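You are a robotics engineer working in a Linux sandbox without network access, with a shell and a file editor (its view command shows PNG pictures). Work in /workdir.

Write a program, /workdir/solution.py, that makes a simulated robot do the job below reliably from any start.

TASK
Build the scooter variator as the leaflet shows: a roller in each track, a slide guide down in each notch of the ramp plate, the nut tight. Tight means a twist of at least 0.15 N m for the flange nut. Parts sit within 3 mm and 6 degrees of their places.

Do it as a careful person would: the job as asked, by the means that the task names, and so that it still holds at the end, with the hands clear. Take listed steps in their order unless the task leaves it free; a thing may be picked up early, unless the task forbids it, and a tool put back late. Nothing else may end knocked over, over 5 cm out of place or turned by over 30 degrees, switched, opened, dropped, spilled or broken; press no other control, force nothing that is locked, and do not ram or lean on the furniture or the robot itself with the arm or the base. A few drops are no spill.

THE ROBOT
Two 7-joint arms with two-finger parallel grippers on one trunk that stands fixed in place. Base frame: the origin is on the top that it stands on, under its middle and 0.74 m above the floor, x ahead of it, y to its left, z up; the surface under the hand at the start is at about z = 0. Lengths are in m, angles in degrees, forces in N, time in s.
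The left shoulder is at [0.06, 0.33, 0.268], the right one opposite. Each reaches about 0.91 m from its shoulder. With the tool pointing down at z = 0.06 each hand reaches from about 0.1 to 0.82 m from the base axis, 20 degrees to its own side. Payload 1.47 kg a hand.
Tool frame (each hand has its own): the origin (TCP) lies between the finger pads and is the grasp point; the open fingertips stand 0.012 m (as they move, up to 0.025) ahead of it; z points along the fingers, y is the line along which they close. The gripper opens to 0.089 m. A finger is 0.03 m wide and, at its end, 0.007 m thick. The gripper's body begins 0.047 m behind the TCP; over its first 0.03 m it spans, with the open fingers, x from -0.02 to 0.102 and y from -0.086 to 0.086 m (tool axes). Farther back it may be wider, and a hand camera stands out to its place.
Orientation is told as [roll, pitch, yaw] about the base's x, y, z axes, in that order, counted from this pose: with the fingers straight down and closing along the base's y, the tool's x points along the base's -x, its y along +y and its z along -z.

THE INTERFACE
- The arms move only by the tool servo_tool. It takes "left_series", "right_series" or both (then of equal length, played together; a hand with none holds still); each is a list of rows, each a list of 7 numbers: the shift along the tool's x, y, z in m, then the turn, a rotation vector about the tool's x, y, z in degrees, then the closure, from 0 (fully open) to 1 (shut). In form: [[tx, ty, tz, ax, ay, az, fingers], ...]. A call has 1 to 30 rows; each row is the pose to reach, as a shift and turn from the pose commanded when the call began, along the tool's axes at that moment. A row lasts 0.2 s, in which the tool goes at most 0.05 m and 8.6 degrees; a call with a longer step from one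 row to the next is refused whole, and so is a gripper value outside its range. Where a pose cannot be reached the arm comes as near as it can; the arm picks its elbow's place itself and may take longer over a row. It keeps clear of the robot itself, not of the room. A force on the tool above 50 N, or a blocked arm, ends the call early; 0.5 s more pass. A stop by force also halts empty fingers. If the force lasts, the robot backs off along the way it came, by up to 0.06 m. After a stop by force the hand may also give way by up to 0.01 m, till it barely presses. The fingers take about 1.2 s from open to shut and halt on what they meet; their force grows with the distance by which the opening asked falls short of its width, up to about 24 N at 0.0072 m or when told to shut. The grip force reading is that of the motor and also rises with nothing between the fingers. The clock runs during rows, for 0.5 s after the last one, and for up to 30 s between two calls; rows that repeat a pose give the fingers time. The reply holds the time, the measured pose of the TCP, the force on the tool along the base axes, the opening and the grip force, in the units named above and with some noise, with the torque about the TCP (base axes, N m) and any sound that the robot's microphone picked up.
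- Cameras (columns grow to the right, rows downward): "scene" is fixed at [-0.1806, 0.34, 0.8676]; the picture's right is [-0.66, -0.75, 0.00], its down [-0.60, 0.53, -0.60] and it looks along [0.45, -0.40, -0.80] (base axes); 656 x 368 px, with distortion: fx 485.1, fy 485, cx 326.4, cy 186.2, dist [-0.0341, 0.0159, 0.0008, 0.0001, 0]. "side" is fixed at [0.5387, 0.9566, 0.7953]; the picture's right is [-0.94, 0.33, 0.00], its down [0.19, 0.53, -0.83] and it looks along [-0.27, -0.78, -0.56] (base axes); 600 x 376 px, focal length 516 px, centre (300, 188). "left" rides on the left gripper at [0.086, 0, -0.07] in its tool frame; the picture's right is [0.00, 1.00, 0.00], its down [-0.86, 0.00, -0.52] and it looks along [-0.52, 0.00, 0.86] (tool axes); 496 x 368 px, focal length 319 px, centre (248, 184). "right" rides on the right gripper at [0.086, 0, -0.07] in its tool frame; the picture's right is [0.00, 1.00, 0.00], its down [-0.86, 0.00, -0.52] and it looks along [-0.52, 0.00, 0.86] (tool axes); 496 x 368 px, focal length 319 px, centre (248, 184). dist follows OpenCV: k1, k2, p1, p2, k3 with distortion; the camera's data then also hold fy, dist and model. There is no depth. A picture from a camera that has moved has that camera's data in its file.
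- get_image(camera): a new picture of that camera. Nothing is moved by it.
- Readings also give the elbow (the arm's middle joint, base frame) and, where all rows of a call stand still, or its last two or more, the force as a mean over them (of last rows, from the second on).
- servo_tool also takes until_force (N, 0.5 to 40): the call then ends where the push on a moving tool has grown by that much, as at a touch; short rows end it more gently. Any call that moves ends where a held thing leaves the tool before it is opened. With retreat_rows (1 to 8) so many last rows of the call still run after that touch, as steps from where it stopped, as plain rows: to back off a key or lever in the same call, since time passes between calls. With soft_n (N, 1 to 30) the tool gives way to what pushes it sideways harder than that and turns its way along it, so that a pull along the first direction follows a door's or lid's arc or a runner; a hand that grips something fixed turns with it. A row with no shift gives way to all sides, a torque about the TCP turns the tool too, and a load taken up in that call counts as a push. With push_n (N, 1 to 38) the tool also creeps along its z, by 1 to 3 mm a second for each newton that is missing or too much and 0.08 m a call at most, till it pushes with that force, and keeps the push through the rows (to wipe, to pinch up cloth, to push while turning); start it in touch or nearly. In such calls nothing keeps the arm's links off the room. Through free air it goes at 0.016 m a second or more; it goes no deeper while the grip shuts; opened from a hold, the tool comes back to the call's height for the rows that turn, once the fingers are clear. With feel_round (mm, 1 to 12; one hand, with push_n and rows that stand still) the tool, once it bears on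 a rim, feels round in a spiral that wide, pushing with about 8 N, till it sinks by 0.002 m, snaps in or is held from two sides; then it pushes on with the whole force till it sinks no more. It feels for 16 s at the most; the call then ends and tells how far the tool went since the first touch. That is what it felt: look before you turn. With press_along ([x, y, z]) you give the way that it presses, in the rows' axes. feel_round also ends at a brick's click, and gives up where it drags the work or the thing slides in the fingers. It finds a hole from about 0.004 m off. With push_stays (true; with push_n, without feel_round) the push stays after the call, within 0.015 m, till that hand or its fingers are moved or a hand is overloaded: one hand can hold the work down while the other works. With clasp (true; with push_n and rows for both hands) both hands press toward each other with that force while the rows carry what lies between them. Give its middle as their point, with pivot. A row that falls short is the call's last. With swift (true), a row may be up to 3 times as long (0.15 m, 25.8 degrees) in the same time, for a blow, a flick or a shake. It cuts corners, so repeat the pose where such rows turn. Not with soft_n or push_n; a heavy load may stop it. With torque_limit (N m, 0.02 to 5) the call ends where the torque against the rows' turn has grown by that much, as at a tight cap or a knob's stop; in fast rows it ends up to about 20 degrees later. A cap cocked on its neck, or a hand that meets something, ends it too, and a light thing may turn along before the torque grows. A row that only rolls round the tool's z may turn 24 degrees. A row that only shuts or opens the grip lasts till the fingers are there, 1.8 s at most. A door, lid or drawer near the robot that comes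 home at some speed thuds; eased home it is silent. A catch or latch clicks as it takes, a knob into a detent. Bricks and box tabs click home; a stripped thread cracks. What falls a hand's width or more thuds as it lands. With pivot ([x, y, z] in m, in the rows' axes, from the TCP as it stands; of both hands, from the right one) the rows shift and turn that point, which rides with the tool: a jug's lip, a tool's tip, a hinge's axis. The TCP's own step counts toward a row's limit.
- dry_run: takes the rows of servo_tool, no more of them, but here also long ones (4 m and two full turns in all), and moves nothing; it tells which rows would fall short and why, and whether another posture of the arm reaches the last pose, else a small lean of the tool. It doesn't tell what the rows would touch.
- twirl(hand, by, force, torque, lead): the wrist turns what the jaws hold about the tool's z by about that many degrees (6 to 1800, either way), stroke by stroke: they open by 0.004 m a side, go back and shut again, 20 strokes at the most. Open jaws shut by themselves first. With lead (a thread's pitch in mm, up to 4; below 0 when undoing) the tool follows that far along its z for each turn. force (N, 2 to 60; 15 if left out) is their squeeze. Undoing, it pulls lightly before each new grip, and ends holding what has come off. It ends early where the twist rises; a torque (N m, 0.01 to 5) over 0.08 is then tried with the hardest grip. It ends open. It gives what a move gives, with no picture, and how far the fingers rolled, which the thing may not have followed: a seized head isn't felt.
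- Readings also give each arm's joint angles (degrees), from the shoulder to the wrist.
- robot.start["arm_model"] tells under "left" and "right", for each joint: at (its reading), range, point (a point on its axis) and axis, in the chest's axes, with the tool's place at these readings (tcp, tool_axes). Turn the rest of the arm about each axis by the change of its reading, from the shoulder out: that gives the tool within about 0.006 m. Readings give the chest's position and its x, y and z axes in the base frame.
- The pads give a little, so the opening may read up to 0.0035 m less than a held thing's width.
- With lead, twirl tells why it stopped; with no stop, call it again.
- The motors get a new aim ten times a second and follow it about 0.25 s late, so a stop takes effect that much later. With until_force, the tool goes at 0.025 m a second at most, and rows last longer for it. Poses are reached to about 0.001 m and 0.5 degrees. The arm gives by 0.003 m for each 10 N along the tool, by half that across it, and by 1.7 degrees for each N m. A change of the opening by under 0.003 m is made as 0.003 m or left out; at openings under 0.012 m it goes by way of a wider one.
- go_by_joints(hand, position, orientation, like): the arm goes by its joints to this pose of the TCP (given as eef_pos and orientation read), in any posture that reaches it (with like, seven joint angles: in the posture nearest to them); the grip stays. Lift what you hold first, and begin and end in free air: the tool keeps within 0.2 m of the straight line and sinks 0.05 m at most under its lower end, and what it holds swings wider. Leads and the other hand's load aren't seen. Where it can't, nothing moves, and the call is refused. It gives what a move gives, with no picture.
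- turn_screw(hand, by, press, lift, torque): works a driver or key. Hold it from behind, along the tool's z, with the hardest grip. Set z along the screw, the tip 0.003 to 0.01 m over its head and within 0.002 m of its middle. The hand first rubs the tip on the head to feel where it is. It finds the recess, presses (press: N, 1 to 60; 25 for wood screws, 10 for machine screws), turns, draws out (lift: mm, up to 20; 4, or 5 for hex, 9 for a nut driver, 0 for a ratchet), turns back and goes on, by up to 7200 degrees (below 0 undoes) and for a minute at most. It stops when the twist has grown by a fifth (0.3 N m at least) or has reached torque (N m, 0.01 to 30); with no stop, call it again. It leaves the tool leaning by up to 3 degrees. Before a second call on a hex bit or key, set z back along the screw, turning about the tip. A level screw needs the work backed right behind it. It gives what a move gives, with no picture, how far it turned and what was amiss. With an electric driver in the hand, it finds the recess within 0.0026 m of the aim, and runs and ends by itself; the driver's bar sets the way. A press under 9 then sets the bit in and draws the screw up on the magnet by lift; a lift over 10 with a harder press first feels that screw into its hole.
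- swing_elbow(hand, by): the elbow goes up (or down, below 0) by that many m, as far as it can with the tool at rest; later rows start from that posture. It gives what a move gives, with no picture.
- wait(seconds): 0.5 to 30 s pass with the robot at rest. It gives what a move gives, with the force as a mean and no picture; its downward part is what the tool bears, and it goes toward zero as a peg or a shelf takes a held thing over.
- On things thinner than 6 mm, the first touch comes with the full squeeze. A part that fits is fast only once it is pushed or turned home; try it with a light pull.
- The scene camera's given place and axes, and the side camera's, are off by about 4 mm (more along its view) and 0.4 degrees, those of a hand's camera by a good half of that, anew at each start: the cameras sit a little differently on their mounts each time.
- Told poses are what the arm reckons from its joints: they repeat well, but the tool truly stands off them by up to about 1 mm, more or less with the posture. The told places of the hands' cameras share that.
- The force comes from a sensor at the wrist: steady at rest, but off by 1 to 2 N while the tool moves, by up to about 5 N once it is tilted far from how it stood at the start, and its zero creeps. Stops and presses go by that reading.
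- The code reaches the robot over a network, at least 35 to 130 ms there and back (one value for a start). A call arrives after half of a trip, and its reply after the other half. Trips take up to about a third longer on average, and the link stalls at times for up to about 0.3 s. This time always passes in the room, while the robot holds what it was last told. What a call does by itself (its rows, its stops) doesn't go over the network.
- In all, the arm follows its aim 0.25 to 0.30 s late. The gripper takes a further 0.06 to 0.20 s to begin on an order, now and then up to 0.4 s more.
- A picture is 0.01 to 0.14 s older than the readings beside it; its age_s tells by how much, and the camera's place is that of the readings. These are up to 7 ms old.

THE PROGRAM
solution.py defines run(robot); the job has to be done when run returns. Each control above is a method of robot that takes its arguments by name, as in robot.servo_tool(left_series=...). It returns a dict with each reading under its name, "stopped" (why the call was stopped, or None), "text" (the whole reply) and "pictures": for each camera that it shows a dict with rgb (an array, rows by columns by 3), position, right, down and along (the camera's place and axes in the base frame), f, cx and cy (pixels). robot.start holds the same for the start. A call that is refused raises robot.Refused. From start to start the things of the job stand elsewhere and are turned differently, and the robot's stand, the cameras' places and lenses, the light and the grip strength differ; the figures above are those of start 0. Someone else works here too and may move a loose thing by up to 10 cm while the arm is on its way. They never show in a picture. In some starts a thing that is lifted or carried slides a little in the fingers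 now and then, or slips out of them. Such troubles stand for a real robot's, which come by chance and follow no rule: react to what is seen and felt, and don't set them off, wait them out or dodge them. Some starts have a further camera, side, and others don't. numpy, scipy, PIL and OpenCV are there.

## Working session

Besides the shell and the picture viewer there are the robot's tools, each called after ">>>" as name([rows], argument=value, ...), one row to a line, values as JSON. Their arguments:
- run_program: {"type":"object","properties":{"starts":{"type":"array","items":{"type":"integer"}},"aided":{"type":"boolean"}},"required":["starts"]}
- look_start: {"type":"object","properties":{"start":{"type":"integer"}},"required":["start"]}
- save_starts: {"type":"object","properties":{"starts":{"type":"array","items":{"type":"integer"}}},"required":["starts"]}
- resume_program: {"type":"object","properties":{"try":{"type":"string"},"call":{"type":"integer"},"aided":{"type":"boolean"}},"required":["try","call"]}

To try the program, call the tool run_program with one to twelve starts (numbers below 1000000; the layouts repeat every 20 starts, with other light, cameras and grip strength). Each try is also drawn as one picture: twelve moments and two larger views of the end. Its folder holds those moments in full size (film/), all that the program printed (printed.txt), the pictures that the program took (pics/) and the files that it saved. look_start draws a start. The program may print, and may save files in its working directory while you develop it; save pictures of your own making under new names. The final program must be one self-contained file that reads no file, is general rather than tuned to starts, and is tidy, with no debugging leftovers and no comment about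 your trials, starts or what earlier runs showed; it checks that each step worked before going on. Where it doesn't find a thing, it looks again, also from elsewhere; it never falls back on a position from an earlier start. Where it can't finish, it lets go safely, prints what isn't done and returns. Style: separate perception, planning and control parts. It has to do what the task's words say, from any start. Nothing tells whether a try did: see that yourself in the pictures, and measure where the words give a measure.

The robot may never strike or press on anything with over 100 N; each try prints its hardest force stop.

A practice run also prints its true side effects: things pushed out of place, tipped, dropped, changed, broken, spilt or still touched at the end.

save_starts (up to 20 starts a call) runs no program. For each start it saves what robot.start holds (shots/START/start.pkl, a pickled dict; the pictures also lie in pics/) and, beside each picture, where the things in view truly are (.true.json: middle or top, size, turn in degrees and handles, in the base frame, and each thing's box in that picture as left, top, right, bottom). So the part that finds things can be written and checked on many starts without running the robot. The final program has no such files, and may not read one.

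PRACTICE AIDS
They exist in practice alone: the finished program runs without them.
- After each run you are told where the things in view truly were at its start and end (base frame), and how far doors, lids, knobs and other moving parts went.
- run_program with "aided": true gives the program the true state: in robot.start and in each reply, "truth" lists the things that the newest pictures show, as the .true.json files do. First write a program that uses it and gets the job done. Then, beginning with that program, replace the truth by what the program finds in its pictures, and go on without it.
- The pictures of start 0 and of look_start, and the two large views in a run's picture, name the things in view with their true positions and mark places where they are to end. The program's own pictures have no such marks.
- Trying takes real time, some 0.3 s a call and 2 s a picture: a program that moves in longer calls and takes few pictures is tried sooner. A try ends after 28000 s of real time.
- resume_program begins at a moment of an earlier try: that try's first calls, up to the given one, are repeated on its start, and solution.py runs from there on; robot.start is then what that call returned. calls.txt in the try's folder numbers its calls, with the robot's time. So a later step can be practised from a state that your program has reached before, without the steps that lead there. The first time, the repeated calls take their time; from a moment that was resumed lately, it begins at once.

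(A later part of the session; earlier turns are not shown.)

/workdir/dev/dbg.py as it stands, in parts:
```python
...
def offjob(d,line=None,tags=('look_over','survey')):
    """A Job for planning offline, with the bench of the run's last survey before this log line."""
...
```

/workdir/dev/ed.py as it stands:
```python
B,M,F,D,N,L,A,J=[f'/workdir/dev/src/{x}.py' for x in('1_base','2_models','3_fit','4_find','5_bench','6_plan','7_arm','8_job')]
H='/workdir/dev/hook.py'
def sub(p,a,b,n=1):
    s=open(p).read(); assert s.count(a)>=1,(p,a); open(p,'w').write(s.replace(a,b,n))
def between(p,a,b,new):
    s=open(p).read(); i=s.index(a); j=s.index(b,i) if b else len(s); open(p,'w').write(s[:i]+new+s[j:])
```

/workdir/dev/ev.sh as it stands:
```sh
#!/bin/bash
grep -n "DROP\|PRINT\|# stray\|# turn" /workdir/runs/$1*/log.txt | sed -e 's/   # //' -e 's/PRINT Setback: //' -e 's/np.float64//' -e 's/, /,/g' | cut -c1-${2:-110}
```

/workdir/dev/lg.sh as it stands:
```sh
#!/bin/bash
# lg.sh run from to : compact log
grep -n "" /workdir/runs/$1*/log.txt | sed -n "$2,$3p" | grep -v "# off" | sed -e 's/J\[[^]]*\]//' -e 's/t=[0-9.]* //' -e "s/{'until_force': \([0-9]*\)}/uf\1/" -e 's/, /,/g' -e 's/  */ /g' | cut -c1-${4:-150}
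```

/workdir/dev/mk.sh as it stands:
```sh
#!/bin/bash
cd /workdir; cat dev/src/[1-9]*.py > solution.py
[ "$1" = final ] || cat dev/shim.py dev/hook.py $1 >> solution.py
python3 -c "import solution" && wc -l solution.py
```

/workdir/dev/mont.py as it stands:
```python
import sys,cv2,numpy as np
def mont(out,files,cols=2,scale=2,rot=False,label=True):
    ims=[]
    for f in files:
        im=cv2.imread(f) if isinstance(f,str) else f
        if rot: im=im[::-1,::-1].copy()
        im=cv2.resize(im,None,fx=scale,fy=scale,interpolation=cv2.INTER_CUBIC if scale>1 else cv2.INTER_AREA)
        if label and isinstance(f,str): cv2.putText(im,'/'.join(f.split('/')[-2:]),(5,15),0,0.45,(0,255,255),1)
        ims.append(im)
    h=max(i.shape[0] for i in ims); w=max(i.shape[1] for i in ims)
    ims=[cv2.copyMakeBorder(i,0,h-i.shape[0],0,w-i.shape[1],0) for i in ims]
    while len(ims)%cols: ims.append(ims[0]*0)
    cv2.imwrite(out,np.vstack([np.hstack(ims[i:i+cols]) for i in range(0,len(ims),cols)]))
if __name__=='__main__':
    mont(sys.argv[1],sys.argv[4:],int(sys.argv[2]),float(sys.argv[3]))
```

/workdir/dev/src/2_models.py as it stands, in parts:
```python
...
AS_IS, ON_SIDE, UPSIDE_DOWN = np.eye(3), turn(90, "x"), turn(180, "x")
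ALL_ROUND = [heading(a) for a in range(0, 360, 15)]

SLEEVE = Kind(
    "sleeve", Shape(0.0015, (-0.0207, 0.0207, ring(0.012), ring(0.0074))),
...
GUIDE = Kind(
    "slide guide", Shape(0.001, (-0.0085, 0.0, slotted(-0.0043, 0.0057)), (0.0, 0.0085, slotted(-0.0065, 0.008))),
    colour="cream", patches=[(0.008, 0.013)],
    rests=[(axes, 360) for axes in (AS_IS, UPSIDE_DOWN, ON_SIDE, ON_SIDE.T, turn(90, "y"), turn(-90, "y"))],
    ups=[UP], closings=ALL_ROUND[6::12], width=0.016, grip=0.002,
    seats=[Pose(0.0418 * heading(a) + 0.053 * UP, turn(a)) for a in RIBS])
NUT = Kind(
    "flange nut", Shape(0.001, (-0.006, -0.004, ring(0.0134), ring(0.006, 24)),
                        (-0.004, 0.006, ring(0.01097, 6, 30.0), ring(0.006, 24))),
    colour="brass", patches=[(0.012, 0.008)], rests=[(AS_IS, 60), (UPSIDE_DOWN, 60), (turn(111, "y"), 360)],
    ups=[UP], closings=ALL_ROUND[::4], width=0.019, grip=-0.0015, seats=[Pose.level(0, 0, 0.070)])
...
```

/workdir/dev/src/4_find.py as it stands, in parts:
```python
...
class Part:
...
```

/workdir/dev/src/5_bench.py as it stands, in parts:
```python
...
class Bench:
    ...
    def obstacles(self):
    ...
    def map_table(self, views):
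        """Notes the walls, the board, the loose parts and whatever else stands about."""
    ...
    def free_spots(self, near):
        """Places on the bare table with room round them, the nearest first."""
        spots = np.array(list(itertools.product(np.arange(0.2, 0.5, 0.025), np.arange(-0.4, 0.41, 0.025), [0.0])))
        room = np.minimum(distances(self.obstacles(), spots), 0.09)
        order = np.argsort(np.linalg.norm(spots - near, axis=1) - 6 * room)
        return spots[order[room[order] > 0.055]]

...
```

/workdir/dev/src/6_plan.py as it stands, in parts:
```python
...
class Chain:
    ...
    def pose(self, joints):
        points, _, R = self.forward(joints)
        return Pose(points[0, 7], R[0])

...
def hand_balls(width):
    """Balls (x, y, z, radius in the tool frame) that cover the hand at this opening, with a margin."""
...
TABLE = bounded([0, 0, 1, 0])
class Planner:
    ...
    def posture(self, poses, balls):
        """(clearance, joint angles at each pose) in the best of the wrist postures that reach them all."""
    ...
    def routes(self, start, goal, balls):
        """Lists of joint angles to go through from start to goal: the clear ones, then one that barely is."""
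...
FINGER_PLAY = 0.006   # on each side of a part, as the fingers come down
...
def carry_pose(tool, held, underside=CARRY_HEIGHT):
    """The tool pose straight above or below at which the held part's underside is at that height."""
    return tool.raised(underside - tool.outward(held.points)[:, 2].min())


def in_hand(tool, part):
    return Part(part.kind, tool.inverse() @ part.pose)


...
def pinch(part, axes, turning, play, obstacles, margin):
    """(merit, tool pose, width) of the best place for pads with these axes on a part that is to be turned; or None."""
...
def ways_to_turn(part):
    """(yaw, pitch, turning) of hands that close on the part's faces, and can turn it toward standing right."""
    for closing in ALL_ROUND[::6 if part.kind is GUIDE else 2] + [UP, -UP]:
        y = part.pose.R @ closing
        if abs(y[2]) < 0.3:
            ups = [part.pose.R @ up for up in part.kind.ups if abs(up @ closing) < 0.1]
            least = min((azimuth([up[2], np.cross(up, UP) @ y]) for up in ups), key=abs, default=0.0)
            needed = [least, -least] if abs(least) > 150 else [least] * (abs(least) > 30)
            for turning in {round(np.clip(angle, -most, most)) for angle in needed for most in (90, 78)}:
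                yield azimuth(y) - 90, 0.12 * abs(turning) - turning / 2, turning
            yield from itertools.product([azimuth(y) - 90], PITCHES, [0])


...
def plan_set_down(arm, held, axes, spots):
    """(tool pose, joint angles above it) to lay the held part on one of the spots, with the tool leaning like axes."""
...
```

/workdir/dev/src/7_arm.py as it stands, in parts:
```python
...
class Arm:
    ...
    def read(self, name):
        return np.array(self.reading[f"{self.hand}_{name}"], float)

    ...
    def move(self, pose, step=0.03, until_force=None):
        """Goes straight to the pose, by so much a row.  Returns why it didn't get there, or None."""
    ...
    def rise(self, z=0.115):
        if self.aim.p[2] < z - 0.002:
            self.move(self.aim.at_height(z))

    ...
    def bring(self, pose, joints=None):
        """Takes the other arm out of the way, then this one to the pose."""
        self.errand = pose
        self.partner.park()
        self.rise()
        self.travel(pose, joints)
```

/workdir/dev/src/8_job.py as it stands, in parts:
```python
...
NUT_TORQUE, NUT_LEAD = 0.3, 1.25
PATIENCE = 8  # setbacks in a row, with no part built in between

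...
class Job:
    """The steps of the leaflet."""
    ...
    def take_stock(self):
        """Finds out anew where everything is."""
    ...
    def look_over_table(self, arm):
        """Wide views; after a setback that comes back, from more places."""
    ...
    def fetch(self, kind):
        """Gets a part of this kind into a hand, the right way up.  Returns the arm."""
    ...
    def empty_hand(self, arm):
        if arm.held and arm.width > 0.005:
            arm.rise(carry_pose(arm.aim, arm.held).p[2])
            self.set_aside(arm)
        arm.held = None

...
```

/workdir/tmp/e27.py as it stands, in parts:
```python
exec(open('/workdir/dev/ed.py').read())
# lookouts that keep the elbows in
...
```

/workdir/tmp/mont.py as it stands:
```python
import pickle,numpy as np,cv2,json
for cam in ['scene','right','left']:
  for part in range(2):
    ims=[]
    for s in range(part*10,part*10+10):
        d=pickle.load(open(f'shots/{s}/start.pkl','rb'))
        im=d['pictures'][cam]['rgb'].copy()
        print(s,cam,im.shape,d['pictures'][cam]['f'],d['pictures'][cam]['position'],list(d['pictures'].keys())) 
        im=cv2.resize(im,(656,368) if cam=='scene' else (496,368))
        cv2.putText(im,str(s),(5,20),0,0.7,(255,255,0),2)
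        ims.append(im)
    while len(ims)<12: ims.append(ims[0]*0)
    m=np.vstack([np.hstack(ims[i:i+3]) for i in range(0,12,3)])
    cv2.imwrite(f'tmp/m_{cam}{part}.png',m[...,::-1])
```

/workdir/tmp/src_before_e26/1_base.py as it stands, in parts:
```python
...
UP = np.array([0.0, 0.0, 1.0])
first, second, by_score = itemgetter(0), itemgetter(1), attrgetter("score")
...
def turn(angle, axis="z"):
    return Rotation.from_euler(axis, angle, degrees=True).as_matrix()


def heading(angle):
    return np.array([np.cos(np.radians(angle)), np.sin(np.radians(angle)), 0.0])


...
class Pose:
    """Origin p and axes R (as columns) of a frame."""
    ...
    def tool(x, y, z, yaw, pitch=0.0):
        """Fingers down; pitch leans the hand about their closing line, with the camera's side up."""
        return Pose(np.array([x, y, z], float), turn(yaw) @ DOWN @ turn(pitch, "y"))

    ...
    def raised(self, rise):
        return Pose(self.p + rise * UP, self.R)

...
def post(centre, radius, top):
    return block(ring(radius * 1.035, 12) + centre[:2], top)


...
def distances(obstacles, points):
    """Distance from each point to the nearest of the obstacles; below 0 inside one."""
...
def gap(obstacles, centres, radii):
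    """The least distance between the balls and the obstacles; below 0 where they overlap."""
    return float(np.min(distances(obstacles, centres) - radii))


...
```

>>> run_program(starts=[38,37], aided=true)

```text
start 38: the program ran to its end; ended at 2419 s after 1394 calls; force stops 0; side effects: none; picture: runs/039_start38/film.png
truly, at the start (base frame, m): steel sleeve middle [0.361, 0.22, 0.021], turned -35.0 degrees; roller weight middle [0.165, 0.269, 0.016], turned 14.0 degrees; roller weight middle [0.176, 0.226, 0.016], turned 14.0 degrees; roller weight middle [0.186, 0.183, 0.016], turned 14.0 degrees; roller weight middle [0.221, 0.282, 0.016], turned -166.0 degrees; roller weight middle [0.231, 0.24, 0.016], turned -166.0 degrees; roller weight middle [0.242, 0.197, 0.016], turned -166.0 degrees; ramp plate middle [0.38, -0.127, 0.007], turned -106.0 degrees; slide guide middle [0.509, 0.401, 0.009], turned 10.0 degrees; slide guide middle [0.488, 0.353, 0.009], turned -174.0 degrees; slide guide middle [0.425, 0.342, 0.009], turned 119.0 degrees; flange nut middle [0.285, -0.072, 0.006], turned 88.0 degrees; leaflet middle [0.609, 0.086, 0.133], turned -92.0 degrees; new brake pad middle [0.395, 0.656, 0.031], turned -90.0 degrees; pad pin middle [0.275, 0.696, 0.016], turned -88.0 degrees; pad stand middle [0.395, 0.68, 0.01], turned -90.0 degrees
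truly, at the end (base frame, m): steel sleeve middle [0.355, 0.09, 0.029], turned -112.0 degrees; roller weight middle [0.355, 0.118, 0.04], turned 90.0 degrees; roller weight middle [0.379, 0.104, 0.04], turned -150.0 degrees; roller weight middle [0.379, 0.076, 0.04], turned -31.0 degrees; roller weight middle [0.331, 0.076, 0.04], turned 30.0 degrees; roller weight middle [0.331, 0.104, 0.04], turned -28.0 degrees; roller weight middle [0.355, 0.063, 0.04], turned 90.0 degrees; ramp plate middle [0.355, 0.09, 0.057], turned -61.0 degrees; slide guide middle [0.376, 0.054, 0.053], turned -60.0 degrees; slide guide middle [0.376, 0.125, 0.053], turned 59.0 degrees; slide guide middle [0.313, 0.09, 0.053], turned 179.0 degrees; flange nut middle [0.355, 0.09, 0.07], turned 16.0 degrees; roller board middle [0.203, 0.233, 0.004], turned -76.0 degrees; new brake pad middle [0.395, 0.656, 0.031], turned -90.0 degrees; pad pin middle [0.275, 0.696, 0.016], turned -88.0 degrees
Setback: the sleeve slipped out of the fingers.
Setback: the sleeve isn't where it was seen.
Setback: the roller slipped out of the fingers.
Setback: the roller slipped out of the fingers.
Setback: the ramp plate slipped out of the fingers.
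Setback: the slide guide slipped out of the fingers.
Setback: the slide guide isn't where it was seen.
Setback: stopped (left hand): the held thing left the tool; the commanded pose is now the measured one.
Setback: the slide guide slipped out of the fingers.
Setback: the slide guide slipped out of the fingers.
Setback: the flange nut slipped out of the fingers.
Setback: the flange nut slipped out of the fingers.
Setback: the flange nut slipped out of the fingers.
The variator is built and its nut is tight.

start 37: the program ran to its end; ended at 3301 s after 1935 calls; force stops 0; side effects: none; picture: runs/039_start37/film.png
truly, at the start (base frame, m): steel sleeve middle [0.291, 0.176, 0.021], turned -173.0 degrees; roller weight middle [0.379, 0.243, 0.016], turned -10.0 degrees; roller weight middle [0.371, 0.199, 0.016], turned -10.0 degrees; roller weight middle [0.364, 0.156, 0.016], turned -10.0 degrees; roller weight middle [0.435, 0.233, 0.016], turned 170.0 degrees; roller weight middle [0.428, 0.19, 0.016], turned 170.0 degrees; roller weight middle [0.42, 0.147, 0.016], turned 170.0 degrees; ramp plate middle [0.295, -0.234, 0.007], turned -110.0 degrees; slide guide middle [0.247, 0.091, 0.009], turned 138.0 degrees; slide guide middle [0.448, -0.1, 0.009], turned -3.0 degrees; slide guide middle [0.482, 0.067, 0.009], turned 108.0 degrees; flange nut middle [0.191, 0.09, 0.006], turned 47.0 degrees; roller board middle [0.399, 0.195, 0.004], turned -100.0 degrees; leaflet middle [0.618, -0.002, 0.133], turned -87.0 degrees; new brake pad middle [0.395, 0.556, 0.031], turned -90.0 degrees; pad stand middle [0.395, 0.58, 0.01], turned -90.0 degrees
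truly, at the end (base frame, m): steel sleeve middle [0.355, -0.01, 0.029], turned 60.0 degrees; roller weight middle [0.355, 0.017, 0.04], turned 89.0 degrees; roller weight middle [0.331, 0.004, 0.04], turned -32.0 degrees; roller weight middle [0.331, -0.024, 0.04], turned 30.0 degrees; roller weight middle [0.355, -0.038, 0.04], turned 90.0 degrees; roller weight middle [0.378, -0.024, 0.04], turned -30.0 degrees; roller weight middle [0.379, 0.004, 0.04], turned -151.0 degrees; ramp plate middle [0.355, -0.009, 0.057], turned -60.0 degrees; slide guide middle [0.376, 0.026, 0.053], turned 60.0 degrees; slide guide middle [0.313, -0.01, 0.053], turned -180.0 degrees; slide guide middle [0.376, -0.046, 0.053], turned -60.0 degrees; flange nut middle [0.201, 0.173, 0.011], turned 91.0 degrees; new brake pad middle [0.395, 0.556, 0.031], turned -90.0 degrees; roller board middle [0.399, 0.195, 0.004], turned -100.0 degrees; pad stand middle [0.395, 0.58, 0.01], turned -90.0 degrees; new brake pad middle [0.395, 0.604, 0.031], turned 90.0 degrees
Setback: the sleeve slipped out of the fingers.
Setback: the sleeve slipped out of the fingers.
Setback: the fingers missed the sleeve.
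Setback: the roller slipped out of the fingers.
Setback: the roller slipped out of the fingers.
Setback: the ramp plate slipped out of the fingers.
Setback: the slide guide isn't where it was seen.
Setback: the slide guide slipped out of the fingers.
Setback: the slide guide slipped out of the fingers.
Setback: the slide guide slipped out of the fingers.
Setback: the slide guide isn't where it was seen.
Setback: the slide guide slipped out of the fingers.
Setback: the flange nut slipped out of the fingers.
Setback: the flange nut isn't where it was seen.
Setback: something is in the way over the flange nut.
Setback: something is in the way over the flange nut.
Setback: the flange nut isn't where it was seen.
Setback: the flange nut isn't where it was seen.
Setback: something is in the way over the flange nut.
Setback: the left arm has no free way to [0.19 0.17 0.12].
Not done: 1 x flange nut.
```

```bash
cd /workdir; dev/ev.sh 039_start37 120 | grep -v stray | tail -22; grep -n "# loose" runs/039_start37/log.txt | sed -e 's/, /,/g' | cut -c1-160 | tail -9
```

```text
1967:DROP flange nut table [0.1926 0.0887 0.1168]
1970:the flange nut slipped out of the fingers.
2014:turn ('left','[170.9,143.7,31.3] [-107.5,108.0,33.1]',(0.0268),0.006,90)
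2061:the flange nut isn't where it was seen.
2126:turn ('right','[211.8,155.2,32.1] [170.8,6.0,-52.5]',(0.0268),0.006,90)
2162:turn ('left','[192.5,179.1,31.1] [31.1,147.5,-8.2]',(0.0268),0.006,78)
2175:something is in the way over the flange nut.
2251:turn ('left','[192.7,179.3,31.4] [31.0,147.6,-8.2]',(0.0268),0.006,78)
2264:something is in the way over the flange nut.
2339:turn ('right','[201.6,175.7,35.1] [176.1,-37.1,0.0]',(0.0268),0.006,0)
2373:turn ('right','[203.9,173.0,34.4] [175.6,-39.6,0.0]',(0.0268),0.006,0)
2407:turn ('right','[204.0,171.1,34.3] [175.7,-39.0,0.0]',(0.0268),0.006,0)
2441:turn ('left','[184.8,173.0,32.1] [-38.7,141.4,11.9]',(0.0268),0.006,90)
2492:the flange nut isn't where it was seen.
2558:turn ('right','[204.7,169.2,31.5] [152.8,54.0,-47.0]',(0.0268),0.006,90)
2592:the flange nut isn't where it was seen.
2658:turn ('left','[183.7,191.2,31.7] [101.5,112.6,-31.2]',(0.0268),0.006,90)
2671:something is in the way over the flange nut.
2744:turn ('right','[194.4,179.3,31.6] [-169.6,11.0,52.2]',(0.0268),0.006,90)
2778:turn ('left','[192.5,173.1,31.0] [159.7,-14.8,71.7]',(0.0268),0.006,-78)
2789:the left arm has no free way to [0.19 0.17 0.12].
2794:PRINT Not done: 1 x flange nut.
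1629:   # loose [('flange',[191,89,7],0.42),('slide ',[486,65,9],0.36),('slide ',[251,-289,7],0.39)]
1857:   # loose [('flange',[192,89,7],0.5),('slide ',[378,108,7],0.36)]
1999:   # loose [('flange',[171,156,6],0.62)]
2112:   # loose [('flange',[202,156,6],0.44)]
2236:   # loose [('flange',[202,175,12],0.39)]
2325:   # loose [('flange',[202,176,12],0.39)]
2543:   # loose [('flange',[195,163,7],0.48)]
2644:   # loose [('flange',[185,181,7],0.42)]
2729:   # loose [('flange',[186,181,7],0.39)]
```

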